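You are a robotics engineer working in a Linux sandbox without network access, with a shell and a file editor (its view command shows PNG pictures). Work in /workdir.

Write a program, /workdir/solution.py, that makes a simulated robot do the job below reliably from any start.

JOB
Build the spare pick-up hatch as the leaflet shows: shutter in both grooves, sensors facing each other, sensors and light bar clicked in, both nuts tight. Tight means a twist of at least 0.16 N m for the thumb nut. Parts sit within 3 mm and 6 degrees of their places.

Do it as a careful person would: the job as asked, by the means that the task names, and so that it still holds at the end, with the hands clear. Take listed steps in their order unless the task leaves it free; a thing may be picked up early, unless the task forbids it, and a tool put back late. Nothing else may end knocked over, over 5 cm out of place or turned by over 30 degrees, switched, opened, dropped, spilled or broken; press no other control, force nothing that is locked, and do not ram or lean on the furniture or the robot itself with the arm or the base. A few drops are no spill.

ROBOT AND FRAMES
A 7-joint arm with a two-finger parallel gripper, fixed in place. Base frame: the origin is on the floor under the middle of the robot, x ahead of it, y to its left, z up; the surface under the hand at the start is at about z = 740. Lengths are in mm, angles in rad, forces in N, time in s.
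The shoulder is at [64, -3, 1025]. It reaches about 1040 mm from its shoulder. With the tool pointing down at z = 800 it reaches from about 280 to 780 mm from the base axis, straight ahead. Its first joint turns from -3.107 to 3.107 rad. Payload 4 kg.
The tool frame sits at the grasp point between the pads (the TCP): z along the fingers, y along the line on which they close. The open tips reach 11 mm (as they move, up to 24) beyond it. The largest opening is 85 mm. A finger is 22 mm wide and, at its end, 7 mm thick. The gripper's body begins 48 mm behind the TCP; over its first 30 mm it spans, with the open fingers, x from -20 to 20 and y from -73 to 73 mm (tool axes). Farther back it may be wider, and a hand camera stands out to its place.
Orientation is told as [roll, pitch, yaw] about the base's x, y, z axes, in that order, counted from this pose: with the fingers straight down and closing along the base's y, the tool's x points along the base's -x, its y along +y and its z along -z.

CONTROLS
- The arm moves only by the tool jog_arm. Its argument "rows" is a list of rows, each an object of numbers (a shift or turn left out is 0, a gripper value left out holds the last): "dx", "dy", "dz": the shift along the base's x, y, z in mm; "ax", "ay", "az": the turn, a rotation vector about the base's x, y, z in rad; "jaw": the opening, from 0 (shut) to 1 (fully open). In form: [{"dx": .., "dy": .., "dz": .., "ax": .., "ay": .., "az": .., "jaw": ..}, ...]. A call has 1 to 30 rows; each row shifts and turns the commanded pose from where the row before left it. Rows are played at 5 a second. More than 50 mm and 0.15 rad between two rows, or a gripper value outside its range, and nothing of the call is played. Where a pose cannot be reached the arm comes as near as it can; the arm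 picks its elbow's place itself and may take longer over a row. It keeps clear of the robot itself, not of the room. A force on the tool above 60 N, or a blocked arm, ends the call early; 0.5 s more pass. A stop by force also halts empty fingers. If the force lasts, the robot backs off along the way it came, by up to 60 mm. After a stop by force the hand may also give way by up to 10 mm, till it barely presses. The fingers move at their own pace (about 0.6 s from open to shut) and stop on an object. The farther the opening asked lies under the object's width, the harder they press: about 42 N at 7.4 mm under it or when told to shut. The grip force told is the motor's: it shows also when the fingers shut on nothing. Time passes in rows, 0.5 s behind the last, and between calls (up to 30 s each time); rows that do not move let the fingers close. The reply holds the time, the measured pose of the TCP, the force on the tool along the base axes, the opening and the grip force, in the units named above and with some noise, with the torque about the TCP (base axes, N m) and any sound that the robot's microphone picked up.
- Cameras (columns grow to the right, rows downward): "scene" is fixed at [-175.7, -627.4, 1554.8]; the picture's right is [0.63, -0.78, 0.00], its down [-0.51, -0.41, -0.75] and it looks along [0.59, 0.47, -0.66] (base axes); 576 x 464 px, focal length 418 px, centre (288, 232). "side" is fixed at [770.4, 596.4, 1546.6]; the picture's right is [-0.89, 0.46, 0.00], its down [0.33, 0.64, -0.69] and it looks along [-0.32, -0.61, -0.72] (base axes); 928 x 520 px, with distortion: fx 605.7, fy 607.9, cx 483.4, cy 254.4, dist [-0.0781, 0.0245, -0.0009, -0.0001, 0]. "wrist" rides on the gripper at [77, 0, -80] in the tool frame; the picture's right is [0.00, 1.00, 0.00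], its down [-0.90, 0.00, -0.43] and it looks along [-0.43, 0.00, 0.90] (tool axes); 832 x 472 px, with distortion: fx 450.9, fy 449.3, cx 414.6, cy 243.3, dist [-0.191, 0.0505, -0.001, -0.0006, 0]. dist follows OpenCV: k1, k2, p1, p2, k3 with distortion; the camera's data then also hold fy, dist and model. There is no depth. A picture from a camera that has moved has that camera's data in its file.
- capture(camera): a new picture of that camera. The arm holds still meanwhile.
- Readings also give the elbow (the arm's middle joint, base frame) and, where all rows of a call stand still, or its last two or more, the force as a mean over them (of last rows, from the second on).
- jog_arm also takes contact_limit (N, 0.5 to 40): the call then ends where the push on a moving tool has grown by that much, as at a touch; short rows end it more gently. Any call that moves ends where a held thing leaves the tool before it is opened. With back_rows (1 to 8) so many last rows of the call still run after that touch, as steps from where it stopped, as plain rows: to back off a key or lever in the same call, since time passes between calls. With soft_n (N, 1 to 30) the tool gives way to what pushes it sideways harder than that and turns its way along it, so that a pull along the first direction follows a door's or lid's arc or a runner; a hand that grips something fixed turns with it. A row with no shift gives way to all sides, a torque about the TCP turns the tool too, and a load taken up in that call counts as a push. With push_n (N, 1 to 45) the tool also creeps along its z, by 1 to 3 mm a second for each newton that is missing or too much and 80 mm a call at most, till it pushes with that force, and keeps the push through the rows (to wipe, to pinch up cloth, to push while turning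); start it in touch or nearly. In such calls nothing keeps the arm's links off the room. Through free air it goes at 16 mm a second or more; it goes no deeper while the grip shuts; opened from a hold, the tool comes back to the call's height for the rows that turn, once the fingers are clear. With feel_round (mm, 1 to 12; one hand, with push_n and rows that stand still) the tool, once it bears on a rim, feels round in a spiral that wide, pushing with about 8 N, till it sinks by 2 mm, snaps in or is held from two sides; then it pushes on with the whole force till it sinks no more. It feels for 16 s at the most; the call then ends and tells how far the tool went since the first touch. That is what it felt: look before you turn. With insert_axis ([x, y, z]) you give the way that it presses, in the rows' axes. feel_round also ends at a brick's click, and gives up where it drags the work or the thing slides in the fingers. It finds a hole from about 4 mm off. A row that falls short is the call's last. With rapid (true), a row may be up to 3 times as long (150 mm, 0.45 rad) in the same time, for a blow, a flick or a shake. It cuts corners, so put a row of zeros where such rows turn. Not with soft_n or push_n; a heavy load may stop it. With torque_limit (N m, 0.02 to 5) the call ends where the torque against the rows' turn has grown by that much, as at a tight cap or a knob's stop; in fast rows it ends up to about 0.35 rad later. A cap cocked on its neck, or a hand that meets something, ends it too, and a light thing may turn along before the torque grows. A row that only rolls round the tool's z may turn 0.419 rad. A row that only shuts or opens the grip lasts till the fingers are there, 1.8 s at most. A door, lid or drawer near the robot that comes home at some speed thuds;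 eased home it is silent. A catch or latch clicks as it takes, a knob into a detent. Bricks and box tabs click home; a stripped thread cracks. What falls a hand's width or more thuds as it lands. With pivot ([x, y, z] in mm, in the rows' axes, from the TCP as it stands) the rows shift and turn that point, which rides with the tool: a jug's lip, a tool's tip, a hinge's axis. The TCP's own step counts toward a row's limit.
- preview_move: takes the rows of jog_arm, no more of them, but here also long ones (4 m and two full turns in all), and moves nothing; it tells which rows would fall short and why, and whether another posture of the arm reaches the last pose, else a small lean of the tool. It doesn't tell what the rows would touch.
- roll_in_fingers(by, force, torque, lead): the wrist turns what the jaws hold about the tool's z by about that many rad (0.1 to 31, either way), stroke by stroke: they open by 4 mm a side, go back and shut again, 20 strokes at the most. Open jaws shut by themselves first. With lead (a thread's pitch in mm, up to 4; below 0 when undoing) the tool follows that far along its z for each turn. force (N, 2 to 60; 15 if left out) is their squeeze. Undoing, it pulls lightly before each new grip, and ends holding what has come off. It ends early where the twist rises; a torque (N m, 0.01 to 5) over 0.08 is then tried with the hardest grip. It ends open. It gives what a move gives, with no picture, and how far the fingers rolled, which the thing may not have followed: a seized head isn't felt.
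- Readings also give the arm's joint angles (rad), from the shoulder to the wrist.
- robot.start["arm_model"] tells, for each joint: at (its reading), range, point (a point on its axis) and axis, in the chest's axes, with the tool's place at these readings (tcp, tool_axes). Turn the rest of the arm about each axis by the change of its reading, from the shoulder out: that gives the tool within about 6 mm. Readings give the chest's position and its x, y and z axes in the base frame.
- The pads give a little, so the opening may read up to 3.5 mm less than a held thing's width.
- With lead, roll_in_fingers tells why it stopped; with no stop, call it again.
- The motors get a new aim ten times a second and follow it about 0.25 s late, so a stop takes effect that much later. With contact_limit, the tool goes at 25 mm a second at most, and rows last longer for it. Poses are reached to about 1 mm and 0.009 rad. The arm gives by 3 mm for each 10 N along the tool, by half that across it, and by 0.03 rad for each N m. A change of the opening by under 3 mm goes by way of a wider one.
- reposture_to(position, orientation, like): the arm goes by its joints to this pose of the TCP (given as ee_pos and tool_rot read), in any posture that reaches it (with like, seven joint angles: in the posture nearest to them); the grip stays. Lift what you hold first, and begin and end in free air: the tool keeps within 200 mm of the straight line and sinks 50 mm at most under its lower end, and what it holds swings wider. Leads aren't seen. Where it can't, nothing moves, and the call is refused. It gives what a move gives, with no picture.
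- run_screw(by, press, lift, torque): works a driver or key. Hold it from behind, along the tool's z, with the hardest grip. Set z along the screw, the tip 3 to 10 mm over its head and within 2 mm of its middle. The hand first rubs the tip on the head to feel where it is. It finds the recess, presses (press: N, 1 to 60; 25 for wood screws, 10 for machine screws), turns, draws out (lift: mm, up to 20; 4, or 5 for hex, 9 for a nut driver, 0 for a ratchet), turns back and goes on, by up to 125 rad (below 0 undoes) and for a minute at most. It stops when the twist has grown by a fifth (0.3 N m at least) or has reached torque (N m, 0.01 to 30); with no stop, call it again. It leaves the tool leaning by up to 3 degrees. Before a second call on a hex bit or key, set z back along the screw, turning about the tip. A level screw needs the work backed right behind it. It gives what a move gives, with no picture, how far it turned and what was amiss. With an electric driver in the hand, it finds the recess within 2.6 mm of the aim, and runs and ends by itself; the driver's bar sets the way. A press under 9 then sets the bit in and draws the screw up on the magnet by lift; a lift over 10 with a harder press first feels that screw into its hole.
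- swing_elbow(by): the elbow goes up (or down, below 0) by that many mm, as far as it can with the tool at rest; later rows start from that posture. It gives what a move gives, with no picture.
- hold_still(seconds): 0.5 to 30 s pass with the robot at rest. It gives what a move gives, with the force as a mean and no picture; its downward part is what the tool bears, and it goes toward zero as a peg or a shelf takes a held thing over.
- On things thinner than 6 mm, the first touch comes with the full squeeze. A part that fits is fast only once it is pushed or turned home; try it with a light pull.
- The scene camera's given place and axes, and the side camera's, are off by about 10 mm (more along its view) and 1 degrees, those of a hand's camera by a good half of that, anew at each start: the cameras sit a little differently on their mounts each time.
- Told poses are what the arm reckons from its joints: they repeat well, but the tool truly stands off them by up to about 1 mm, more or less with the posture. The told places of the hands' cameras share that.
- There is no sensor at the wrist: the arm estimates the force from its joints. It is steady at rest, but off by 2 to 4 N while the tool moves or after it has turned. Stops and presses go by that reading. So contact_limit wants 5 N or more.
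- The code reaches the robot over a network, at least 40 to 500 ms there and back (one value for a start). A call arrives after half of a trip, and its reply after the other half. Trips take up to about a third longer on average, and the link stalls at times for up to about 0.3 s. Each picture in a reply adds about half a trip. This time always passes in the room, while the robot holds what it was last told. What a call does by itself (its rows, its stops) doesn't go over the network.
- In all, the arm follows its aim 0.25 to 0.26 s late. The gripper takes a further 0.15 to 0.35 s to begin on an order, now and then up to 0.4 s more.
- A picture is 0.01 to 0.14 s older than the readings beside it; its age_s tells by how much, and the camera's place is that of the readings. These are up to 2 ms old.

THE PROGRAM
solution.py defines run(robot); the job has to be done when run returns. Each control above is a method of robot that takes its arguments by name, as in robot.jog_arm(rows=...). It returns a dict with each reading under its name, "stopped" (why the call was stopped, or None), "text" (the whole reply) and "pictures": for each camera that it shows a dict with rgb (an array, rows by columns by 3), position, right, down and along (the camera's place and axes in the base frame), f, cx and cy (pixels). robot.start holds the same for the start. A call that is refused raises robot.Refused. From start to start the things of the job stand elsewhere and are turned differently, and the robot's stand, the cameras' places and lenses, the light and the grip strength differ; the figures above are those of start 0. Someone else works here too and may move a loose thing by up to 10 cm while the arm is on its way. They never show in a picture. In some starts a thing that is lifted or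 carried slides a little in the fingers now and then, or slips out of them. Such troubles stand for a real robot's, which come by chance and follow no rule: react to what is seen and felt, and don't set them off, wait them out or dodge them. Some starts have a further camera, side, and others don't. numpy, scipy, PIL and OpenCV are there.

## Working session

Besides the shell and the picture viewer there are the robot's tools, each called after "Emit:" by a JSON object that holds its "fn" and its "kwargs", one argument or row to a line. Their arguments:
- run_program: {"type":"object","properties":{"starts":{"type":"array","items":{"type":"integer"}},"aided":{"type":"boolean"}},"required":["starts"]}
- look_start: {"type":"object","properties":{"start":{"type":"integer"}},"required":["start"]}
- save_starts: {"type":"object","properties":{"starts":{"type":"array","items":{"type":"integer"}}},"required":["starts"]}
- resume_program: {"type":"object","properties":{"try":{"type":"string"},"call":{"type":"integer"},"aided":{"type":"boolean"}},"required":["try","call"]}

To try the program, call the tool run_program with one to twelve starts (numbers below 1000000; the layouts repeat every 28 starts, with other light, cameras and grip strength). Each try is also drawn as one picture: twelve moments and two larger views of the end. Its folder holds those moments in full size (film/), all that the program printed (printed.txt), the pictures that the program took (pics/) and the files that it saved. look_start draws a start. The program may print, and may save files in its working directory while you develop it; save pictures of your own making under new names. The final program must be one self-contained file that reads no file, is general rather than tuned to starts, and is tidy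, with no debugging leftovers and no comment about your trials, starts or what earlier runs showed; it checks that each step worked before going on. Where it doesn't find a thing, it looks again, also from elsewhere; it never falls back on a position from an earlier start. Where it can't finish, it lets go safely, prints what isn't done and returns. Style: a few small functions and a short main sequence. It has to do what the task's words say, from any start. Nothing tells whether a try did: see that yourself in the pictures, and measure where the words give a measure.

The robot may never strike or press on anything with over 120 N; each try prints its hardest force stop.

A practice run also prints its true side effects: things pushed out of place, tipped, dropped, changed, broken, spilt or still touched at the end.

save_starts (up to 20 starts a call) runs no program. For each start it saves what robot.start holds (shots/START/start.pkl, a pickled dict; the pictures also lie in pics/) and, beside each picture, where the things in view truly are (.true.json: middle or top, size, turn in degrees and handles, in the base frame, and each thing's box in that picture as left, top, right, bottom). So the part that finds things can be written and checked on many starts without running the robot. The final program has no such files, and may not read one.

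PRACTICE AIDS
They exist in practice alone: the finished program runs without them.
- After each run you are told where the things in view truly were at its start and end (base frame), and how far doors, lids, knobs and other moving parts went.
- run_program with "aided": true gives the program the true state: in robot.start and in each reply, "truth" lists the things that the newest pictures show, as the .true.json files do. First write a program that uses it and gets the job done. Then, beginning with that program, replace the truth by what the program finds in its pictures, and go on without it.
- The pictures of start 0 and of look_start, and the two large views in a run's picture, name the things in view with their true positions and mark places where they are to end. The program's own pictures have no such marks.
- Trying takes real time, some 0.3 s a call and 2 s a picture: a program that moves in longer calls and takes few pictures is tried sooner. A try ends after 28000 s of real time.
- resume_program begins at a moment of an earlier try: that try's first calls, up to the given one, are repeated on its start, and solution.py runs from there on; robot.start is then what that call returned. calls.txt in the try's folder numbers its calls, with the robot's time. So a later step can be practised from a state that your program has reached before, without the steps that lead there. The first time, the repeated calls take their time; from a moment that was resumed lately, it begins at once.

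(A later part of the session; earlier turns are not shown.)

```bash
cd /workdir && cat src/e_arm.py src/f_plan.py
```

```text
# ---------------------------------------------------------------- arm

SHOULDER = np.array([60.0, 0.0, 1025.0])
UPPER_ARM, FOREARM, HAND = 420.8, 314.4, 309.5
NEAREST, FARTHEST = 255.0, 727.0
DOWN = np.diag([-1.0, 1.0, -1.0, 1.0])
OUTWARD = flat(yaw=PI) @ DOWN
UP = np.array([0.0, 0.0, 1.0])


def wrist_state(tool):
    """The wrist's distance from the shoulder, its bend and its twist, with the elbow up."""
    axis, to_wrist = tool[:3, 2], tool[:3, 3] - HAND * tool[:3, 2] - SHOULDER
    span = norm(to_wrist)
    ahead = to_wrist / span
    above = (UP - ahead * ahead[2]) / norm(UP - ahead * ahead[2])
    droop = np.arccos(np.clip((FOREARM ** 2 + span ** 2 - UPPER_ARM ** 2) / (2 * FOREARM * span), -1, 1))
    forearm = ahead * np.cos(droop) - above * np.sin(droop)
    level = forearm - axis * (forearm @ axis)
    return span, np.arccos(forearm @ axis), np.arctan2(level @ tool[:3, 1], level @ tool[:3, 0])


def in_reach(tool, twist_limit=2.8):
    span, bend, twist = wrist_state(tool)
    return NEAREST <= span <= FARTHEST and 0.15 < bend <= 1.98 and abs(twist) <= twist_limit


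def leaned_into_reach(tool):
    """The pose, with the tool leaning about the TCP by as little as the arm's reach asks for."""
    for _ in range(150):
        span, bend, _ = wrist_state(tool)
        if NEAREST <= span <= FARTHEST and bend <= 1.98:
            break
        axis = np.cross(tool[:3, 2], tool[:3, 3] - SHOULDER)
        tool = turned(tool, axis / norm(axis) * (-0.008 if span < NEAREST else 0.008))
    return tool


def to_polar(tool):
    """Radius, bearing, height, twist and lean (two values) of a tool pose, as seen from the shoulder."""
    x, y, _ = tool[:3, 3] - SHOULDER
    bearing = np.arctan2(y, x)
    local = flat(yaw=-bearing) @ tool
    axis = np.cross(-UP, local[:3, 2])
    lean = axis * np.arccos(np.clip(-local[2, 2], -1, 1)) / (norm(axis) + 1e-12)
    upright, joint = pose(turn=-lean) @ local, wrist_state(tool)[2]
    twist = joint + wrap(np.arctan2(upright[1, 0], upright[0, 0]) - joint)
    return np.array([np.hypot(x, y), bearing, tool[2, 3], twist, lean[0], lean[1]])


def from_polar(radius, bearing, height, twist=0.0, lean_x=0.0, lean_y=0.0):
    return flat(*SHOULDER[:2], 0, bearing) @ pose((radius, 0, height), (lean_x, lean_y, 0)) @ flat(yaw=twist) @ OUTWARD


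def eased(count):
    return (1 - np.cos(np.linspace(0, PI, int(count) + 1)[1:])) / 2


def straight(a, b, pace=28.0):
    """Poses along the straight line from a to b, about `pace` mm apart."""
    step = step_between(a, b)
    count = np.ceil(max(norm(step[:3]) / pace, norm(step[3:]) / 0.085, 1))
    return [turned(pose(share * step[:3]) @ a, share * step[3:]) for share in eased(count)]


def swing(a, b, bow=0):
    """Poses round the shoulder from polar place a to b, bowed inward, on which the wrist keeps off its end stop."""
    step, inward = b - a, bow * np.eye(6)[0]
    length = norm([abs(step[0]) + 2 * bow, step[1] * max(a[0], b[0]), step[2]])
    count = np.ceil(max(length / 28, (abs(step[1] + step[3]) + norm(step[4:])) / 0.085, 1))
    return [leaned_into_reach(from_polar(*(a + share * step - np.sin(PI * share) * inward))) for share in eased(count)]


class Arm:
    """The robot, with its measured pose, its commanded pose (aim), the wrist's twist and the fingers' gap."""

    def __init__(self, robot):
        self.robot, self.offsets, self.sounds = robot, [], []
        self.note(robot.start, anew=True)

    def note(self, reply, anew=False):
        self.reply, self.gap, self.twist = reply, reply['finger_gap'], reply['joint angles'][6]
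        self.sounds += re.findall(r'\w+', ' '.join(re.findall(r'heard:(.*)', reply['text'])))
        self.pose = pose(reply['ee_pos'], Rotation.from_euler('xyz', reply['tool_rot']).as_rotvec()) @ DOWN
        if self.offsets:
            self.pose[:3, 3] += np.median(self.offsets, axis=0)
        if anew or reply['stopped']:
            self.aim = self.pose
        return reply

    def clicked(self):
        """Whether a catch was heard to take, and not to let go again."""
        return [sound for sound in self.sounds if sound in ('snap', 'pop')][-1:] == ['snap']

    def is_cramped(self):
        """Whether the last move fell short with a joint at its end."""
        return 'at its end' in self.reply['text']

    def look(self):
        view = View(self.robot.capture(camera='wrist')['pictures']['wrist'], self.gap)
        self.offsets.append(view.tool[:3, 3] - self.reply['ee_pos'])
        self.pose = view.tool
        return view

    def play(self, poses, **options):
        """Runs through the poses; returns why it stopped early, or None."""
        rows = []
        for goal in poses:
            step = step_between(self.aim, goal)
            count = int(np.ceil(max(norm(step[:3]) / 49, norm(step[3:]) / 0.148, 1)))
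            rows += [dict(zip(('dx', 'dy', 'dz', 'ax', 'ay', 'az'), map(float, step / count)))] * count
            self.aim = goal
        for first in range(0, len(rows), 30):
            self.note(self.robot.jog_arm(rows=rows[first:first + 30], **options))
            if self.reply['stopped'] or self.is_cramped():
                break
        return self.reply['stopped']

    def glide(self, poses):
        """Moves through free air. Half of the miss at the end is made up for in the next move."""
        stopped = self.play(poses)
        miss = step_between(self.aim, self.pose)
        if stopped or norm(miss[:3]) > 8 or norm(miss[3:]) > 0.05:
            self.aim = self.pose
            raise Failed(stopped or 'the arm did not get where it was sent')
        self.aim = turned(pose(miss[:3] / 2) @ self.aim, miss[3:] / 2)

    def move(self, goal, pace=28.0):
        self.glide(straight(self.aim, goal, pace))

    def feel_to(self, goal, force, pace=1.5):
        """Moves straight on until the goal or a touch; returns whether it touched."""
        step = step_between(self.aim, goal)
        shares = np.linspace(0, 1, int(norm(step[:3]) / pace) + 2)[1:]
        return bool(self.play([turned(pose(s * step[:3]) @ self.aim, s * step[3:]) for s in shares], contact_limit=force))

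    def pull(self, shift):
        """Draws a heavy thing along, making up for how the arm gives, and then takes the strain off."""
        goal = self.pose[:2, 3] + shift[:2]
        for sink in (2, 1, 0):
            if self.play(straight(self.aim, flat(*(goal - self.pose[:2, 3]), -sink) @ self.aim, 3)):
                raise Failed(self.reply['stopped'])
        self.play(straight(self.aim, self.pose, 4))

    def feel_round(self, radius):
        """Presses down and feels round for the hole."""
        self.note(self.robot.jog_arm(rows=[{}] * 3, push_n=9, feel_round=radius, insert_axis=[0, 0, -1]), anew=True)

    def roll(self, angle, torque):
        """Turns what the fingers hold on a thread; returns how far, and whether the torque was reached."""
        text = self.note(self.robot.roll_in_fingers(by=angle, force=20, torque=torque, lead=float(np.sign(angle))), anew=True)['text']
        return abs(float(re.search(r'fingers rolled: (\S+)', text)[1])), 'torque asked for' in text

    def open_to(self, gap):
        self.note(self.robot.jog_arm(rows=[{'jaw': float(np.clip(gap / 85, 0, 1))}, {}]))

    def unwind(self, goal):
        """Goes to the pose by the joints, into the plain elbow-up posture."""
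        _, bearing, _, twist, _, _ = to_polar(goal)
        angles = Rotation.from_matrix((goal @ DOWN)[:3, :3]).as_euler('xyz')
        self.note(self.robot.reposture_to(position=goal[:3, 3].tolist(), orientation=angles.tolist(),
                                          like=[float(bearing), 0.3, 0, 1.5, 0, 1.3, float(twist)]), anew=True)


# ---------------------------------------------------------------- planning

WIDEST, OVERHANG, GYRATION, STROKE = 73, 80, 120, 13


class Site:
    """The ground that the things have been seen to cover. No wall stands within OVERHANG of it, or near the robot."""

    def __init__(self):
        self.spots, self.home = np.zeros((0, 2)), ring(*SHOULDER, 460)[::50, :2]
        self.area = self.air = ConvexHull(self.home).equations

    def extend(self, things):
        self.spots = np.vstack([self.spots] + [thing.skin[:, :2] for thing in things])
        self.area, self.air = (ConvexHull(spots).equations for spots in (self.spots, np.vstack([self.spots, self.home])))

    def covers(self, points):
        return (points[:, :2] @ self.area[:, :2].T + self.area[:, 2]).max(axis=1) <= 0

    def overhang(self, thing):
        return (thing.skin[:, :2] @ self.air[:, :2].T + self.air[:, 2]).max()


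def room(tool, gap, things, enough=40.0):
    return min([enough] + [distance(hand_at(tool, gap), thing, enough) for thing in things])


def span_to_nuts(sill):
    return max(wrist_state(raised(sill @ seats[0] @ DOWN, 47))[0] for seats in NUTS.seats)


def dragged(at, peg, shift):
    """Where a plate comes to lie when it is drawn along the table by a peg; peg and shift are in its own frame."""
    lever = np.cross(UP, peg) / GYRATION
    turn = lever @ shift / (1 + lever @ lever)
    return at @ flat(*(shift - turn * lever), turn / GYRATION)


class Grip:
    """A way to hold a part, as poses of the tool in the part's frame.

    It is laid out in a frame on the part's footing, along whose y the fingers close.
    The hand comes in at `approach`, which may be rolled, so that the part seems wider by `skew`.
    The pads then square the part to `tool`.
    """

    def __init__(self, shape, frame, tips, offset, pitch, roll, spare):
        _, self.width, height = shape.size(frame)
        self.opening, self.skew = min(85, self.width + spare), (height - tips) * abs(roll)
        bite = min(16, (height - tips) / 2)
        level = pose((offset, 0, 0), (0, pitch, 0)) @ OUTWARD @ flat(z=bite - tip_reach(self.width))
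        tool, pinch = raised(level, tips - self.lowest(level)), flat(offset, 0, tips + bite)
        approach = pinch @ pose(turn=(roll, 0, 0)) @ inv(pinch) @ tool
        lift = max(0, 2 - self.lowest(approach))
        self.tool, self.approach, self.pinch = frame @ raised(tool, lift), frame @ raised(approach, lift), frame @ pinch

    def lowest(self, tool):
        return min(hand_at(tool, gap).lowest for gap in (self.width, self.opening))


def building_grips(kind):
    """(cost, arguments of a Grip) for the grips with which a part can be built in: at its middle, lest it swivel."""
    pitches = np.radians([0] if kind is NUTS else range(-40, 41, 5))
    for turn, pitch, spare in product(kind.turns, pitches, (24, 12)):
        yield 30 * abs(pitch) + (24 - spare) / 4, (flat(yaw=turn), kind.tips, 0, pitch, 0, spare)


def carrying_grips(part, face):
    """The same for the grips with which it can be set down on a face: its footing or a neighbour of that."""
    for turn, spare in product(EIGHTHS[::2], (24, 12)):
        frame = part.footing @ flat(yaw=turn)
        length, width, height = part.shape.size(frame)
        tips, (along, across, same) = max(2.5, height - 30), np.round(face[:3, 2] @ frame[:3, :3])
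        if width > WIDEST or across or same < 0:
            continue
        if same:
            shares = (0, -0.12, 0.12, -0.25, 0.25) if length > 40 else [0]
            for share, pitch, roll, shallow in product(shares, range(-40, 41, 10), range(-15, 16, 5), (0, 3)):
                cost = abs(share) * length / 10 + abs(pitch) / 2 + 2 * abs(roll) + 3 * shallow + (24 - spare) / 4
                yield cost, (frame, tips + shallow, share * length, *np.radians((pitch, roll)), spare)
        for angle in () if same else np.radians((45, 35, 55)):
            corner = min(16, (height - tips) / 2) * np.sin(angle) + 11 * np.cos(angle)
            offset = max(2.5, length - 30) + corner - length / 2
            yield 30 * abs(angle - PI / 4) + (24 - spare) / 4, (frame, tips, along * offset, along * angle, 0, spare)


def cheapest_first(part, options):
    return ((cost, Grip(part.shape, *arguments)) for cost, arguments in sorted(options, key=lambda option: option[0]))


def next_faces(part):
    """The faces on which a part may be set down next on its way to standing upright, the best first."""
    foot, *sides, _ = part.shape.faces
    if part.upright or part.askew:
        return [part.footing]
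    if any(carrying_grips(part, foot)):
        return [foot, part.footing]
    return [face for face in sides if face is not part.footing and any(carrying_grips(part, face))] + [part.footing]


class Planner:
    """Chooses grips and places for a part among the other things on the table."""

    def __init__(self, others, table, site):
        self.others, self.table, self.site = others, table, site

    def room_at(self, tool, gap, rise=35):
        """Room round the hand at this pose and, less a growing margin, on its way up; none where it is out of reach."""
        hand, reached = hand_at(tool, gap), in_reach(tool) and in_reach(raised(tool, rise))
        if not reached or hand.lowest < self.table + 1 or self.site.overhang(hand) > OVERHANG:
            return 0
        least = 12
        for height, margin in ((0, 0), (15, 0), (40, 2), (80, 5), (130, 8), (190, 8)):
            if least > 0:
                least = room(leaned_into_reach(raised(tool, height)), gap, self.others, least + margin) - margin
        return least

    def can_put(self, grip, goal, rise):
        return self.room_at(goal @ grip.tool, grip.width + 11, rise) > 1.5

    def best(self, part, options, goals, rise=35):
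        """The best grip with which the part can be taken and put at one of the goals, and that goal."""
        best = np.inf, None, None
        for cost, grip in cheapest_first(part, options):
            if cost > best[0]:
                break
            take = part.pose @ grip.approach
            at_take = self.room_at(take, grip.opening)
            for goal in goals if at_take > 1.5 else ():
                total = cost + 24 / at_take - 2 + max(abs(wrist_state(tool)[2]) for tool in (take, goal @ grip.tool)) ** 2 / 4
                if total < best[0] and self.can_put(grip, goal, rise):
                    best = total, grip, goal
        return best[1:]

    def building(self, part, goals):
        ready = part.upright and not part.askew
        return self.best(part, building_grips(part.kind) if ready else (), goals, part.kind.entry + 12)

    def places(self, part, face):
        """Poses at which the part has room to lie on that face among the things, the handiest first."""
        points = np.mgrid[-200:900:30, -900:900:30].reshape(2, -1).T
        points = points[self.site.covers(points)]
        effort = norm(points - part.pose[:2, 3], axis=1) + 2 * np.abs(norm(points - SHOULDER[:2], axis=1) - 450)
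        for (x, y), yaw in product(points[np.argsort(effort)], EIGHTHS):
            trial = Thing(part.shape, flat(x, y, self.table, yaw) @ inv(face))
            core = 0.65 * trial.skin + 0.35 * trial.skin.mean(axis=0)
            if self.site.covers(core).all() and all(distance(trial, other, 25) >= 25 for other in self.others):
                yield trial.pose

    def onward_grips(self, part, face, goals):
        """A few grips with which the part, once it lies on that face, can be built in or turned on."""
        lying = Thing(part.shape, inv(face))
        if not lying.upright:
            return [grip for _, grip in cheapest_first(part, carrying_grips(lying, next_faces(lying)[0]))]
        grips = (grip for _, grip in cheapest_first(part, building_grips(part.kind)))
        return list(islice((grip for grip in grips if any(self.can_put(grip, goal, part.kind.entry + 12) for goal in goals)), 32))

    def carrying(self, part, goals):
        """A grip, and a place on the table that is a step nearer to building the part in; or None."""
        for face in next_faces(part):
            onward = self.onward_grips(part, face, goals)
            places = (place for place in islice(self.places(part, face), 400)
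                      if any(self.room_at(place @ grip.tool, grip.opening) > 3 for grip in onward))
            grip, place = self.best(part, carrying_grips(part, face), list(islice(places, 30)))
            if grip:
                return grip, place
        return None

    def drag(self, span, base, *riders):
        """The first stroke of the drag that gains the most reach: a peg's pose and shift in the base's frame, and a grip."""
        pegs, options = PEGS if base.kind is BASE else PINS, []
        for peg, yaw, length in product(pegs, np.radians(range(0, 360, 15)), range(5, 61, 5)):
            at = flat(*peg, PLATE, yaw)
            end = dragged(base.pose, at[:3, 3], length * at[:3, 0])
            gone = np.abs(step_between(base.home, end))
            if norm(gone[:2]) < 43 and gone[5] < 0.42:
                options.append((4 * max(span(end), FARTHEST - 4) + norm(gone[:2]) + length / 10, at, length, end))
        for _, at, length, end in sorted(options, key=lambda option: option[0]):
            moved = [Thing(thing.shape, end @ inv(base.pose) @ thing.pose) for thing in (base, *riders)]
            if span(end) < span(base.pose) and all(distance(moved[0], other, 8) >= 8 for other in self.others):
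                before, after = (Planner(self.others + list(things), self.table, self.site) for things in ((base, *riders), moved))
                grip = before.best(Thing(PEG.shape, base.pose @ at), building_grips(PEG), [base.pose @ at])[0]
                if grip and after.can_put(grip, base.pose @ at @ flat(length), 35):
                    return at, min(length, STROKE) * at[:3, 0], grip
        raise Failed(f'there is no way to draw the {base.kind.name} nearer')
```

```bash
cd /workdir && cat src/g_bench.py src/h_find.py
```

```text
# ---------------------------------------------------------------- handling

class Bench:
    """The arm and the things on the table.

    For the part in the hand (held) it keeps the grip, the tool's pose at which it was taken,
    how it looked then (gripped), its present pose in the tool's frame (hold), the poses
    into which it is likely to fall, and how often it has missed its seat.
    """

    def __init__(self, robot):
        self.arm, self.things, self.table, self.bearing = Arm(robot), [], 740.0, 0.0
        self.site, self.likely, self.misses = Site(), [], 0
        self.sill = self.held = self.grip = self.taken = self.gripped = self.hold = None

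    def others(self, *things):
        return [other for other in self.things if other not in things]

    def loose(self, kind):
        return [thing for thing in self.things if thing.kind is kind]

    def planner(self, *things):
        return Planner(self.others(*things), self.table, self.site)

    def moving(self, tool):
        """The hand and what it holds, at that pose of the tool."""
        return [hand_at(tool, self.arm.gap)] + ([Thing(self.held.shape, tool @ self.hold)] if self.held else [])

    def overhang(self, tool):
        return max(OVERHANG, *map(self.site.overhang, self.moving(tool)))

    def is_clear(self, tool, margin=24):
        return all(body.lowest > self.table + 15 and distance(body, thing, margin) >= margin
                   for body in self.moving(tool) for thing in self.others(self.held))

    def travel(self, goal):
        """Rises as far as needed, swings over the things and away from the walls, and comes down on the goal."""
        start, end = to_polar(self.arm.aim), to_polar(goal)
        start[3] = self.arm.twist + wrap(start[3] - self.arm.twist)
        bow = min((0, 40, 80, 130), key=lambda bow: max(map(self.overhang, swing(start, end, bow))) + bow / 10)
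        for height in np.arange(max(start[2], end[2], self.table + 100), 1300, 20):
            up, over = (np.r_[place[:2], height, place[3:]] for place in (start, end))
            if all(map(self.is_clear, [leaned_into_reach(from_polar(*up)), *swing(up, over, bow)])):
                return self.arm.glide(swing(start, up) + swing(up, over, bow) + swing(over, end))
        raise Failed('there is no free way')

    def refit(self, thing, view, spread=ON_TABLE, spans=(14, 14, 0, 0, 0, 0.12), doubt=0.0):
        """Corrects the thing's pose by the view; returns the share of its edges that were met."""
        others, moved = self.others(thing), copy(thing)
        support = fit(thing, [view], spread, others, (3, 2))
        scan(moved, view, spans, others)
        rival = fit(moved, [view], spread, others, (2.5, 2))
        if rival > support + doubt:
            thing.pose, support = moved.pose, rival
        return support

    def refit_sill(self, view):
        self.sill.pose = levelled(self.sill.pose, self.table)
        if self.refit(self.sill, view, (0.7, 0.7, 0.2, 0.0015, 0.0015, 0.005), (10, 10, 0, 0, 0, 0.04), 0.15) < 0.45:
            raise Lost('the sill is not where it was', self.sill)

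    def look_at(self, part, tool):
        """Corrects the part's pose from above the tool pose with which it is to be taken."""
        plumb = turned(tool, np.cross(tool[:3, 2], -UP)) @ flat(part.kind.peek)
        hover = leaned_into_reach(raised(plumb, 60))
        free = self.is_clear(hover, 12) and self.overhang(hover) < OVERHANG + 10
        self.travel(hover if free else leaned_into_reach(raised(tool, 60)))
        view = self.arm.look()
        support = self.refit(part, view, leeway(part))
        twin = Thing(part.shape, part.pose @ flat(yaw=PI))
        if part.upright and part.shape in (SENSOR, GUIDE) and fit(twin, [view], ON_TABLE, self.others(part), (2, 2)) > max(support + 0.05, 0.6):
            part.pose = twin.pose
            raise Failed('it faces the other way')
        if support < 0.55:
            raise Lost('it is not where it was seen', part)

    def reach_for(self, part, tool):
        """Brings the open fingers down round the part, and shuts them."""
        if norm(step_between(self.arm.aim, tool)[3:]) > 0.25:
            self.travel(leaned_into_reach(raised(tool, 60)))
        self.arm.move(raised(tool, 25))
        if self.arm.feel_to(tool, 10, 4):
            raise Lost('the fingers met something', part)
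        self.arm.open_to(0)

    def take(self, part, grip):
        arm = self.arm
        arm.open_to(grip.opening)
        self.look_at(part, part.pose @ grip.approach)
        self.taken, up = part.pose @ grip.approach, (part.pose @ part.footing)[:3, 2]
        self.likely = [] if part.askew or not part.upright else [part.pose]
        self.reach_for(part, self.taken)
        if not self.spans(grip.width, grip.skew):
            raise Lost('the fingers missed it', part)
        slack = (inv(self.taken) @ arm.pose)[:3, 3] * (1, 0, 1)
        self.held, self.grip, self.hold = part, grip, inv(grip.tool @ flat(*slack))
        self.memorise_hold()
        arm.move(pose(35 * up) @ self.taken, 10)

    def memorise_hold(self):
        """Notes how the part looks in the shut fingers while it still stands on the table."""
        part, view = self.held, self.arm.look()
        part.pose = view.tool @ self.hold
        support = fit(part, [view], (1, 0.1, 0.2, 0.001, 0.002, 0.001), self.others(part), (4, 2), self.grip.pinch)
        self.hold = inv(view.tool) @ part.pose
        self.gripped = Thing(as_seen(part, view, self.others(part)), self.hold)
        return support

    def spans(self, width, skew=0):
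        return -4.5 < self.arm.gap - width < 4.5 + skew

    def check_grip(self):
        """Gives the part up as lost if the fingers' gap tells that it has left the hand."""
        if self.held and not self.spans(self.grip.width, self.grip.skew):
            part, self.held = self.held, None
            part.pose = self.arm.pose @ self.hold
            raise Lost('it has slipped out of the fingers', part)

    def check_hold(self):
        """Measures how the part has slid and turned since it was gripped; returns the view."""
        self.check_grip()
        view = self.arm.look()
        self.hold = track(self.gripped, self.hold, view, self.others(self.held), self.grip.pinch)
        self.held.pose = view.tool @ self.hold
        return view

    def line_up(self, seat, height):
        """Brings the held part to that height over its seat, by what the camera shows of both."""
        for _ in range(3):
            view = self.check_hold()
            self.refit_sill(view)
            goal = raised(self.sill.pose @ seat, height) @ inv(self.hold)
            miss = step_between(view.tool, goal)
            self.arm.move(goal, 4)
            if norm(miss[:2]) < 3 and norm(miss[3:]) < 0.02:
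                break

    def height_over(self, seat):
        """How high the held part's higher end is over its seat."""
        ends = np.outer(SIDES, (self.held.shape.high[0], 0, 0))
        return apply(inv(self.sill.pose @ seat) @ self.arm.pose @ self.hold, ends)[:, 2].max()

    def lower(self, seat, height):
        """Lowers the held part straight down, until that height over its seat or a touch."""
        drop = self.height_over(seat) - height
        self.arm.feel_to(raised(self.arm.aim, -max(drop, 0)), 8, 1.5 if drop < 30 else 4)
        self.check_hold()
        return self.height_over(seat)

    def release(self):
        """Opens the fingers a little, if they press on anything, and rises."""
        if self.held:
            self.held.pose, self.held = self.arm.pose @ self.hold, None
        if self.arm.reply['grip_force'] > 3:
            self.arm.open_to(self.arm.gap + 11)
        self.arm.move(leaned_into_reach(raised(self.arm.pose, 50)), 10)

    def set_down(self, tool):
        """Puts the held part down where the tool has about that pose."""
        self.travel(leaned_into_reach(raised(tool, 45)))
        self.arm.move(raised(tool, 35))
        self.arm.feel_to(raised(tool, -4), 8, 2)
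        if self.held.kind is GUIDES and self.arm.pose[2, 3] > tool[2, 3] + 12:
            self.arm.feel_round(3)
            self.arm.feel_to(raised(self.arm.aim, tool[2, 3] - 4 - self.arm.aim[2, 3]), 8, 2)
        self.check_grip()
        self.release()

    def join(self, part):
        """From now on the part counts as a piece of the sill."""
        at = inv(self.sill.pose) @ part.pose
        self.sill.shape = self.sill.shape.joined(part.shape, flat(*at[:3, 3]) if part.kind is NUTS else at)
        self.things, self.likely, self.misses = self.others(part), [], 0

# ---------------------------------------------------------------- finding the things

RADII = (540, 440, 630)


def lookout(bench, radius, bearing):
    """The tool's pose with which the camera looks down on that place, as steeply as the walls allow."""
    for back in range(0, 300, 20):
        eye = flat(*SHOULDER[:2], 0, bearing) @ pose((radius - back, 0, 1180), (0, -back / 440, 0))
        tool = leaned_into_reach(eye @ flat(yaw=PI / 2) @ OUTWARD @ flat(yaw=PI / 2) @ inv(TOLD_MOUNT))
        if bench.overhang(tool) <= OVERHANG:
            break
    return tool


def views_from(bench, radius, bearings):
    views = []
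    for bearing in bearings:
        bench.travel(lookout(bench, radius, bearing))
        views.append(bench.arm.look())
    return views


def sweep(bench, radius):
    """Views of the whole table, from an arc round the shoulder."""
    return views_from(bench, radius, bench.bearing + np.radians(np.arange(-64, 65, 16)))


def whole_table(bench, views, known=()):
    arc = [from_polar(radius, bench.bearing + np.radians(angle), 0)[:2, 3]
           for radius, half in ((200, 80), (820, 72), (1120, 40)) for angle in range(-half, half + 1, 8)]
    return Survey(views, bench.table, np.min(arc, axis=0), np.max(arc, axis=0), known)


def work_bearing(robot):
    """The direction of the work, as the scene camera's aim tells it."""
    scene = robot.start['pictures'].get('scene') or robot.capture(camera='scene')['pictures']['scene']
    eye, along = np.array(scene['position']), np.array(scene['along'])
    x, y, _ = eye + along * (740 - eye[2]) / along[2] - SHOULDER
    return min(np.arctan2(y, x), np.radians(38))


def find_sill(bench, views):
    """Finds the sill, and by it the camera's mount and the table's height."""
    sill = whole_table(bench, views).find(BASE.sample(), [])
    if sill:
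        calibrate(sorted(views, key=lambda view: norm((view.camera - sill.pose)[:2, 3]))[:3], sill)
        sill.pose = levelled(sill.pose, sill.pose[2, 3])
        bench.sill, bench.things, bench.table = sill, [sill], sill.pose[2, 3]


def find_board(bench, views):
    """The parts board lies under the two guides, and the shutter stands in its clips behind them."""
    a, b = (guide.pose for guide in bench.loose(GUIDES))
    x, y = (a + b)[:2, 0]
    board = Thing(BOARD, flat(*(a + b)[:2, 3] / 2, bench.table, np.arctan2(x, -y)) @ flat(0, 31), HOLDER)
    pane = Thing(PANE, board.pose @ flat(0, 32, 12), SHUTTER)
    supports = fit(board, views, ON_TABLE, bench.things + [pane]), fit(pane, views, IN_CLIPS, bench.things)
    if min(supports) > 0.5:
        bench.things += [board, pane]


def missing(bench):
    """The kinds of which a piece has not been found yet, the large ones first."""
    kinds = sorted([PAPER, *PARTS], key=lambda kind: -np.prod(kind.shape.high - kind.shape.low))
    return [kind for kind in kinds for _ in range(max(1, len(kind.seats)) - len(bench.loose(kind)))]


def survey(bench):
    """Calibrates the camera and finds the things, from further arcs if one is not enough."""
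    arm, views = bench.arm, []
    bench.bearing = work_bearing(arm.robot)
    arm.open_to(85)
    arm.move(leaned_into_reach(raised(arm.aim, max(0, 1100 - arm.aim[2, 3]))))
    arm.unwind(lookout(bench, 440, bench.bearing))
    for radius in RADII:
        views += sweep(bench, radius)
        if not bench.sill:
            View.mount = match_pads(views[-1])
            calibrate(views)
            find_sill(bench, views)
        table = whole_table(bench, views)
        for kind in [kind for kind in missing(bench) if bench.sill and kind is not SHUTTER]:
            bench.things += filter(None, [table.find(kind.sample(), bench.things)])
            if kind is GUIDES and len(bench.loose(GUIDES)) == 2:
                find_board(bench, views)
        if bench.sill:
            bench.site.extend(bench.things)
        if not missing(bench):
            break
    if SHUTTER in missing(bench):
        raise Failed('the sill or the parts board is not to be seen')


def survey_round(bench, spot, half):
    """A survey of the square round that spot. The fingers hide the lower bearings, so the views lean that way."""
    radius, bearing = to_polar(flat(*spot) @ OUTWARD)[:2]
    radius, views = np.clip(radius, 440, 590), []
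    for farther, aside in ((40, -0.9), (-50, -0.35), (40, 0.2)):
        views += views_from(bench, radius + farther, [bearing + aside * half / radius])
    return Survey(views, bench.table, spot - half, spot + half, bench.things)


def searches(bench, near):
    """Surveys of the table: round that pose, if there is one, and then all over it."""
    if near is not None:
        yield survey_round(bench, near[:2, 3], 280)
    for radius in RADII:
        yield whole_table(bench, sweep(bench, radius), bench.things)


def find_again(bench, lost):
    """Looks for a thing that has been moved or dropped, or was never seen. A find is checked in fresh views."""
    known = bench.things = bench.others(lost)
    bench.arm.open_to(85)
    for table in searches(bench, lost.pose):
        is_part = lost is not bench.sill
        found = table.confirm(lost, bench.likely if is_part else (), known)
        guess = None if found else table.find(lost, known, fallen=is_part)
        if guess:
            found = survey_round(bench, guess.skin[:, :2].mean(axis=0), 200).find(lost, known, fallen=is_part)
        if found:
            lost.pose, lost.askew, bench.things = found.pose, found.askew, known + [lost]
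            bench.site.extend([lost])
            return lost
    raise Failed(f'no {lost.kind.name} is to be seen')
```

```bash
cd /workdir && cat src/i_job.py; cat x_log.py; cat x6.py
```

```text
# ---------------------------------------------------------------- the job

NUDGES = 1.3 * np.array([(0, 0), (0, 0), (1, 0), (-1, 0), (0, 1), (0, -1)])
TIGHT = 0.22


def draw_near(bench, span, base, *riders):
    """Draws the sill or the parts board by its pegs, until the arm's span for the work on it is within reach."""
    for _ in range(8):
        if span(base.pose) <= FARTHEST:
            return
        peg, shift, grip = bench.planner(base, *riders).drag(span, base, *riders)
        bench.arm.open_to(grip.opening)
        bench.look_at(base, base.pose @ peg @ grip.tool)
        bench.reach_for(base, base.pose @ peg @ grip.tool)
        if not bench.spans(grip.width):
            raise Lost('the fingers missed the peg', base)
        bench.arm.pull(base.pose[:3, :3] @ shift)
        move = dragged(base.pose, peg[:3, 3], shift) @ inv(base.pose)
        for thing in (base, *riders):
            thing.pose = move @ thing.pose
        bench.release()
        if bench.refit(base, bench.arm.look()) < 0.45:
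            raise Lost('it has not followed the fingers', base)
    raise Failed(f'the {base.kind.name} does not come near enough')


def draw_shutter_near(bench, pane, goals):
    board = bench.loose(HOLDER)[0]
    grips = bench.planner(pane).onward_grips(pane, pane.footing, goals)
    tools = [inv(board.pose) @ raised(pane.pose @ grip.tool, 35) for grip in grips]
    draw_near(bench, lambda at: min((wrist_state(at @ tool)[0] for tool in tools), default=np.inf), board, pane)


def lay_elsewhere(bench, part, goals):
    """Lays the part where it is better to take, or turns it towards standing upright. Tells whether there was a way."""
    plan = bench.planner(part).carrying(part, goals)
    if plan:
        (grip, place), unsure = plan, part.askew or not part.upright
        bench.take(part, grip)
        bench.set_down(place @ inv(bench.hold))
        part.pose, bench.likely = place, []
        if unsure:
            find_again(bench, part)
    return bool(plan)


def make_handy(bench, part, goals):
    """Lays the part elsewhere or, if it is hemmed in, one of the loose parts beside it."""
    if lay_elsewhere(bench, part, goals):
        return
    for other in sorted(bench.others(part), key=lambda other: distance(part, other)):
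        if distance(part, other) < 25 and other.kind.seats and other.kind is not SHUTTER:
            if lay_elsewhere(bench, other, [bench.sill.pose @ seat for seat in other.kind.seats[-1]]):
                return
    raise Lost('there is no way to take it', part)


def pick(bench, part, seats):
    """Takes the part with a grip in which it can be built in; returns the seat that suits this grip."""
    for _ in range(2 if part.kind is SHUTTER else 7):
        goals = [bench.sill.pose @ seat for seat in seats]
        grip, goal = bench.planner(part).building(part, goals)
        if grip:
            bench.take(part, grip)
            return inv(bench.sill.pose) @ goal
        (draw_shutter_near if part.kind is SHUTTER else make_handy)(bench, part, goals)
    raise Failed('no grip leads to its place')


def sinks_to(bench, seat, height, slack):
    """Lowers the held part, feeling round where it catches; tells whether it got down to that height."""
    if bench.lower(seat, height - 3) > height + slack and bench.held.kind.feels and not bench.arm.clicked():
        bench.arm.feel_round(3)
        bench.lower(seat, height - 3)
    return bench.height_over(seat) <= height + slack or bench.arm.clicked()


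def insert(bench, seat):
    kind = bench.held.kind
    bench.travel(raised(bench.sill.pose @ seat, kind.entry + 9) @ inv(bench.hold))
    bench.arm.sounds.clear()
    bench.likely += [] if kind is NUTS else [bench.sill.pose @ seat]
    for _ in range(3):
        bench.line_up(flat(*NUDGES[bench.misses % len(NUDGES)]) @ seat, kind.entry + 5)
        if (kind.entry < 20 or sinks_to(bench, seat, kind.entry - 11, 1)) and sinks_to(bench, seat, 0, kind.slack):
            return
        bench.misses += 1
        bench.arm.move(raised(bench.arm.aim, max(5, kind.entry + 8 - bench.height_over(seat))), 8)
    raise Failed('it does not go into its place')


def press_home(bench, part, tool):
    """Presses on the part's top with the shut fingertips until it has clicked in."""
    arm, top = bench.arm, tool.copy()
    top[:3, 3] = apply(part.pose, (0, 0, part.shape.high[2])) - tip_reach(0) * tool[:3, 2]
    arm.open_to(0)
    for force in (15, 25):
        arm.move(raised(top, 12))
        arm.feel_to(raised(top, -12), force)
        arm.move(raised(top, 12), 10)
        if arm.clicked():
            return bench.release()
    raise Lost('it has not clicked in', part)


def tighten(bench):
    """Turns the nut down until it is tight. One that jams on the way is taken off again."""
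    arm, turned_by, tight = bench.arm, 0, False
    while not tight and turned_by < 60:
        angle, tight = arm.roll(31, TIGHT)
        turned_by += max(angle, 3)
    if tight and turned_by > 20:
        return
    for _ in range(3 if tight else 0):
        if not bench.spans(bench.grip.width):
            arm.roll(-31, 2 * TIGHT)
    raise Failed('it does not get tight')


def is_seated(bench, part, seats):
    misses = [step_between(bench.sill.pose @ seat, part.pose) for seat in seats]
    return any(norm(miss[:3]) < 2.8 and norm(miss[3:]) < 0.09 for miss in misses)


def build_in(bench, part, seats):
    """Takes the part, sets it into its seat, fastens it, and sees that it is there."""
    seat = pick(bench, part, seats)
    insert(bench, seat)
    tool = bench.arm.pose
    if part.kind is NUTS:
        tighten(bench)
    bench.release()
    part.pose = bench.sill.pose @ seat
    if part.kind.clicks:
        press_home(bench, part, tool)
    view = bench.arm.look()
    bench.refit_sill(view)
    part.pose = bench.sill.pose @ seat
    support = bench.refit(part, view, (0.7, 0.7, 0.3, 0.003, 0.003, 0.01), (3, 3, 0, 0, 0, 0.02), 0.05)
    if not is_fastened(part.kind) and (support < 0.55 or not is_seated(bench, part, seats)):
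        raise Lost('it does not sit in its place', part)


def is_fastened(kind):
    return kind.clicks or kind is NUTS


def add_part(bench, kind, seats):
    part = bench.loose(kind)[0] if bench.loose(kind) else find_again(bench, kind.sample())
    if is_fastened(kind) or not is_seated(bench, part, seats):
        build_in(bench, part, seats)
    bench.join(part)


def recover(bench, trouble):
    """Frees the arm, puts back what is still in the hand, and finds again what has been lost."""
    if bench.arm.is_cramped() and bench.is_clear(bench.arm.pose, 12):
        bench.arm.unwind(leaned_into_reach(raised(bench.arm.pose, 120)))
    try:
        bench.check_grip()
        if bench.held:
            bench.set_down(bench.taken)
        else:
            bench.release()
    except Lost as slip:
        trouble = slip
        bench.release()
    if isinstance(trouble, Lost):
        find_again(bench, trouble.thing)


def persist(bench, name, step, *arguments):
    """Does a step, and begins it again where something goes wrong."""
    for _ in range(6):
        try:
            return step(bench, *arguments)
        except Failed as trouble:
            print(f'{name}: {trouble}')
            recover(bench, trouble)
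    raise Failed(f'the {name} could not be put in its place')


def run(robot):
    bench = Bench(robot)
    steps = [(kind, seats) for kind in PARTS for seats in kind.seats]
    try:
        survey(bench)
        persist(bench, 'sill', draw_near, span_to_nuts, bench.sill)
        while steps:
            persist(bench, steps[0][0].name, add_part, *steps[0])
            steps.pop(0)
        print('The hatch is built.')
    except (Failed, robot.Refused) as trouble:
        print(f'Stopped: {trouble}. Not built in: ' + ', '.join(kind.name for kind, _ in steps))
    with suppress(Failed, robot.Refused):
        recover(bench, None)


import time as _time
np.set_printoptions(precision=2,suppress=True,linewidth=200)
_STD=('time','ee_pos','tool_rot','wrist_force','ft_torque','finger_gap','grip_force','joint angles','elbow','chest position','chest axes','truth','mean force')
class Logged:
    def __init__(s,robot,verbose=False): s.r=robot; s.n=0; s.start=robot.start; s.Refused=robot.Refused; s.verbose=verbose; s.last=[]; s.pics=0; s.t0=_time.time(); s.t=0
    def __getattr__(s,name):
        f=getattr(s.r,name)
        def call(**kw):
            r=f(**kw); s.n+=1; s.t=r.get('time',s.t)
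            if name=='capture': s.pics+=1; s.last=r.get('truth',[]); return r
            _print(s.n,name[:4],len(kw.get('rows',[])),r.get('time'),r.get('ee_pos'),'F',r.get('wrist_force'),'gap',r.get('finger_gap'),r.get('grip_force'),'J',r.get('joint angles'),file=_ALL,flush=True)
            extra=[l.split('; the commanded')[0].replace('the force on the tool changed by as much as was asked','touch') for l in r['text'].split('\n') if l.split(':')[0] not in _STD and not l.startswith('joints allow')]
            if s.verbose or (extra and not(len(extra)==1 and extra[0].endswith('touch'))):
                k={a:b for a,b in kw.items() if a not in('rows','position','orientation','like')}
                log(f'   #{s.n}',name[:4],len(kw.get('rows',[])),k if k else '',r.get('time'),r.get('ee_pos'),'F',r.get('wrist_force'),'T',r.get('ft_torque'),'gap',r.get('finger_gap'),r.get('grip_force'),*extra)
            return r
        return call
_LOG=open('log.txt','w'); _ALL=open('all.txt','w')
_print=print
def log(*a): _print(*a,file=_LOG,flush=True)
def print(*a): log('!!',*a); _print(*a)
def show(T): return np.r_[T[:3,3],Rotation.from_matrix(T[:3,:3]).as_rotvec()*1000].round(1)
def nm(t): return t.kind.name if t.kind else 'board'
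import pickle as _pk
_REC=open('fits.pkl','wb')
_TN={'beam sender':'sender','beam receiver':'receiver','shutter pane':'shutter','hatch sill':'sill','shutter pane':'shutter'}
_SEATED=[]
def _truth(self,thing,view):
    r=self.arm.robot; mid=apply(thing.pose,(thing.shape.low+thing.shape.high)/2+(1.5*(thing.shape is SENSOR),0,0))
    T=sorted([t for t in r.last if _TN.get(t['name'],t['name'])==nm(thing)],key=lambda t:norm(mid-t['centre']))[:1]
    return T,(['true-est',(view.tool[:3,:3].T@(T[0]['centre']-mid)).round(1),'tilt',T[0].get('tilt')] if T else [])
def _rec(self,thing,view,old,s,T,what):
    held=thing is self.held
    _pk.dump(dict(call=self.arm.robot.n,what=what,name=nm(thing),held=held,old=old,new=thing.pose,support=s,gap=view.gap,mount=View.mount,others=[(nm(t),t.pose) for t in self.others(thing)],truth=T,seated=list(_SEATED),grip=self.grip.tool if held else None,pinch=self.grip.pinch if held else None),_REC); _REC.flush()
_joined=Shape.joined
def joined(self,other,at):
    _SEATED.append(([k.name for k in PARTS if k.shape is other][0],at)); log('  seated',show(at)); return _joined(self,other,at)
Shape.joined=joined
_look=Arm.look
def look(self): self.view=_look(self); return self.view
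Arm.look=look
_refit=Bench.refit
def refit(self,thing,view,*a,**k):
    old=thing.pose; s=_refit(self,thing,view,*a,**k); T,tr=_truth(self,thing,view); _rec(self,thing,view,old,s,T,'refit')
    log(f'  #{self.arm.robot.n} fit',nm(thing),f'{s:.2f}',show(inv(old)@thing.pose),*tr); return s
Bench.refit=refit
_check=Bench.check_hold
def check_hold(self):
    view=out=_check(self); s=0; old=view.tool@self.gripped.pose; T,tr=_truth(self,self.held,view); _rec(self,self.held,view,old,s,T,'check'); p=self.grip.pinch
    log(f'  #{self.arm.robot.n} hold',show(inv(old@p)@self.held.pose@p)[[0,2,4]],*tr); return out
Bench.check_hold=check_hold
_memo=Bench.memorise_hold
def memorise_hold(self):
    h=self.hold; s=_memo(self); view=self.arm.view; old=view.tool@h; T,tr=_truth(self,self.held,view); _rec(self,self.held,view,old,s,T,'memo'); p=self.grip.pinch
    log(f'  #{self.arm.robot.n} memo',f'{s:.2f}',len(self.gripped.shape.edges),show(inv(old@p)@self.held.pose@p)[[0,2,4]],*tr); return s
Bench.memorise_hold=memorise_hold
def _traced(owner,name,before=None,after=None):
    f=owner[name] if isinstance(owner,dict) else getattr(owner,name)
    def g(*a,**k):
        if before: before(*a,**k)
        r=f(*a,**k)
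        if after: after(r,*a,**k)
        return r
    if isinstance(owner,dict): owner[name]=g
    else: setattr(owner,name,g)
def _things(b): log('things',[(nm(t),*t.pose[:2,3].round().astype(int).tolist(),round(np.degrees(np.arctan2(t.pose[1,0],t.pose[0,0])))) for t in b.things],'table',b.table,'mount',show(inv(TOLD_MOUNT)@View.mount))
_traced(globals(),'survey',after=lambda r,b:_things(b))
_traced(globals(),'find_again',after=lambda r,b,*a,**k:log('found again',nm(r),'call',b.arm.robot.n,show(r.pose),'up',r.footing[:3,2],'askew',r.askew,[(t['centre'],t.get('tilt'),t['foot_top_z']) for t in b.arm.robot.last if _TN.get(t['name'],t['name'])==nm(r)]))
_traced(globals(),'build_in',before=lambda b,p,*a:log('==',nm(p),show(p.pose),'call',b.arm.robot.n,'t',b.arm.robot.t))
_traced(Planner,'carrying',after=lambda r,*a:log('  fetch to',r and show(r[1])))
_traced(Planner,'drag',after=lambda r,p,sp,s,*a:log('  shift',nm(s),r[0][:3,3],r[1],'gone',step_between(s.home,s.pose),'span',sp(s.pose)))
_traced(Bench,'take',before=lambda b,p,g:log('  take w',g.width,g.opening,'tool',g.tool[:3,3].round(1),'axis',g.approach[:3,2].round(2),'wrist',np.array(wrist_state(p.pose@g.approach))))
_traced(Bench,'lower',after=lambda r,b,seat,h,*a:log(f'  lower to {h}: {r:.1f}',show(inv(b.sill.pose@seat)@b.held.pose),'F',b.arm.reply['wrist_force']))
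_run=run
def run(robot):
    robot=Logged(robot)
    try: _run(robot)
    except Exception:
        import traceback; log(traceback.format_exc()); _print(traceback.format_exc()[-300:])
    finally: log('wall',round(_time.time()-robot.t0),'sim',robot.t,'cpu',round(_time.process_time()),'calls',robot.n,'pics',robot.pics)

# drop experiment
_rng=np.random.default_rng(int(abs(hash(str(_time.time())))%100000))
_dropped=set(); _pending=[False]; _DR=open('drops.pkl','wb')
_insert=insert
def insert(bench,seat):
    if bench.held.kind is not SHUTTER and id(bench.held) not in _dropped:
        _dropped.add(id(bench.held)); _pending[0]=True
    return _insert(bench,seat)
_glide=Arm.glide
def glide(self,poses):
    if not _pending[0]: return _glide(self,poses)
    _pending[0]=False; k=int(_rng.uniform(.15,1)*len(poses)); n=max(k-4,0)
    if n: self.play(poses[:n])
    rows=[]
    for i,g in enumerate(poses[n:k+3]):
        st=step_between(self.aim,g); c=int(np.ceil(max(norm(st[:3])/49,norm(st[3:])/.148,1))); rows+=[dict(zip(('dx','dy','dz','ax','ay','az'),map(float,st/c)),**({'jaw':1.0} if n+i>=k-2 else {}))]*c; self.aim=g
    self.note(self.robot.jog_arm(rows=rows[:30]),anew=True); self.open_to(85); log('DROP at',self.pose[:3,3].round(),self.sounds[-1:])
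    raise Failed('dropped')
Arm.glide=glide
def tighten(bench): pass
_find=Survey.find
def find(self,sample,known,fallen=False):
    t=_time.process_time(); r=_find(self,sample,known,fallen)
    if fallen:
        b=_B[0]; T=[(t['centre'],t.get('tilt')) for t in b.arm.robot.last if _TN.get(t['name'],t['name'])==nm(sample)]
        log('  search call',b.arm.robot.n,len(self.views),'->',r and (r.skin.mean(0).round(),r.footing[:3,2],r.askew),'truth',T,f'{_time.process_time()-t:.0f}s')
        _pk.dump(dict(call=b.arm.robot.n,n=len(self.views),low=self.low,size=self.size,name=nm(sample),known=[(nm(t),t.pose) for t in known],seated=list(_SEATED),mount=View.mount,table=b.table,truth=T,found=r and (r.pose,r.askew)),_DR); _DR.flush()
    return r
Survey.find=find
_B=[]
def run(robot):
    robot=Logged(robot); bench=Bench(robot); _B.append(bench)
    try:
        survey(bench)
        for kind in PARTS:
            for seats in kind.seats:
                try: persist(bench,kind.name,add_part,kind,seats)
                except Failed as e:
                    print('GIVEN UP',kind.name,e)
                    with suppress(Failed): recover(bench,None)
                    if kind in (GUIDES,): return
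                    if kind.name=='head bar': return
                    bad=[t for t in bench.loose(kind) if id(t) in _dropped]
                    for t in bad: t.kind=Kind('junk',t.shape)
    except Exception:
        import traceback; log(traceback.format_exc()); _print(traceback.format_exc()[-300:])
    finally: log('wall',round(_time.time()-robot.t0),'sim',robot.t,'cpu',round(_time.process_time()),'calls',robot.n,'pics',robot.pics)
```

```bash
cd /workdir && cat rec.py fs.py t20.py t21.py ed.py lg.sh pm.py; ls; ls tries 2>/dev/null | tail -20
```

```text
from dev import *
from sol import *
import sol
K={k.name:k for k in PARTS+[BASE,PAPER]}
def records(run):
    R=[]; f=open(f'runs/{run}/fits.pkl','rb')
    while True:
        try: R.append(pickle.load(f))
        except EOFError: break
    for r in R: r['run']=run
    return R
def mk(n,p): return Thing(K[n].shape if n in K else BOARD,p,K.get(n))
_V={}
def view(r):
    View.mount=r['mount']; k=r['run'],r['call']
    if k not in _V:
        if len(_V)>40: _V.clear()
        _V[k]=View(load_pic(pic(*k)),r['gap'])
    return _V[k]
def others(r): return [mk(n,p) for n,p in r['others']]
def show(T): return np.r_[T[:3,3],Rotation.from_matrix(T[:3,:3]).as_rotvec()*1000].round(1)
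def holds(run):
    S=[]; R=records(run)
    for i,r in enumerate(R):
        if r['held']:
            if not S or not np.array_equal(S[-1][-1]['grip'],r['grip']) or (not R[i-1]['held'] and R[i-1]['name']==r['name']): S.append([])
            S[-1].append(r)
    return S
def draw(r,at,sc=2,aloft=None):
    v=view(r); a=bright(v,sc); t=mk(r['name'],at)
    return dots(a,v.trace(at,v.clear_edges(t,others(r),r['held']))[0],sc,r=8*sc)
from rec import *
import time
K['parts board']=HOLDER
def state(run,call):
    r=[x for x in records(run) if x['call']<call][-1]; View.mount=r['mount']
    known=[mk(n,p) for n,p in r['others']]+([mk(r['name'],r['new'])] if r['name']=='sill' else [])
    sill=[t for t in known if t.kind is BASE][0]
    for n,at in r['seated']: sill.shape=sill.shape.joined(K[n].shape,at)
    return r,known,sill
def gaps(run):
    G={}; g=85
    for l in open(f'runs/{run}/all.txt'):
        g=float(l.split(' gap ')[1].split()[0]); G[int(l.split()[0])]=g
    return G
def views(run,calls):
    G=gaps(run); return [View(load_pic(pic(run,c)),G[max(k for k in G if k<c)]) for c in calls]
def captures(run): return [int(l.split()[0]) for l in open(f'runs/{run}/calls.txt') if 'capture' in l]
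from fs import *
run='027_start42'
r,known,sill=state(run,90); print([t.kind.name for t in known])
old=views(run,captures(run)[:9])
for calls,near in (((90,92,94),(453,330)),((102,104,106),(315,554))):
    V=views(run,calls); near=np.array(near); S=Survey(V,sill.pose[2,3],near-280,near+280,known); sample=K['cup rail'].sample(); O=Survey(old,sill.pose[2,3],near-280,near+280)
    t=time.time(); out=[]
    for face,h in product(sample.shape.faces,(0,8,15)):
        _,w,tall=sample.shape.size(face)
        if tall<2*w or not h:
            for m,th in S.matches(sample,flat(z=h)@inv(face),known,h>0): out.append((round(m,3),h,face[:3,2],th.skin.mean(0).round(),round(S.support(copy(th),ON_TABLE*.01,known),2),round(O.support(copy(th),ON_TABLE*.01,known),2)))
    print(time.time()-t)
    for o in sorted(out,key=lambda o:-o[0])[:12]: print(*o)
    print([ (round(s,2),p[:2,3].round()) for s,p in S.peaks(sample.shape,inv(sample.shape.faces[1]))])
from fs import *
from mont import mont
R=records('028_start55'); ims=[]
for c in (595,637,668):
    r=[x for x in R if x['call']==c][0]; a=draw(r,r['new']); v=view(r); u=v.pixels(apply(r['new'],[(0,0,152)]))[0]
    ims.append(a[:760,int(u[0]*2)-170:int(u[0]*2)+170])
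    print(c,show(inv(v.tool)@r['new']))
mont(ims,'v/a.png',3,gain=False)
def sub(p,*pairs):
    s=open(p).read()
    for a,b in zip(pairs[::2],pairs[1::2]):
        assert s.count(a)==1,(p,a,s.count(a)); s=s.replace(a,b)
    open(p,'w').write(s)
# lg.sh run from-pattern [n] [width]
grep -v '^  File\|^    [a-z~^]\|^      *[~^a-z]' runs/$1/log.txt | sed -n "/$2/,\$p" | sed -e "s/{'contact_limit': \([0-9]*\)}/c\1/" -e "s/{'push_n.*}/FEEL/" -e "s/{'by.*}//" -e 's/ T \[[^]]*\]//' -e 's/  */ /g' | cut -c1-${4:-190} | head -${3:-80}
from dev import *
from mont import mont
fs=[]
for a in sys.argv[1:]:
    r,c=a.split(':'); fs+=[pic(r,int(k)) for k in c.split(',')]
mont(fs,'v/a.png',2)
base0.py
cal0.pkl
cal9.pkl
cat.sh
dev.py
ds.py
ed.py
fs.py
h1.py
h2.py
h3.py
last.sh
lg.sh
m0.py
m1.py
m2.py
m3.py
m4.py
m5.py
m6.py
m7.py
m8.py
m9.py
mk.sh
mont.py
o1.txt
o2.txt
ov.py
pics
pm.py
rec.py
runs
shots
sol.py
solution.py
src
src_v15
src_v27
start0
t1.py
t10.py
t11.py
t12.py
t13.py
t14.py
t15.py
t16.py
t17.py
t18.py
t19.py
t2.py
t20.py
t21.py
t2b.py
t3.py
t4.py
t5.py
t6.py
t7.py
t8.py
t9.py
truth.py
tw.py
v
x1.py
x2.py
x3.py
x4.py
x5.py
x6.py
x_log.py
z1.py
```

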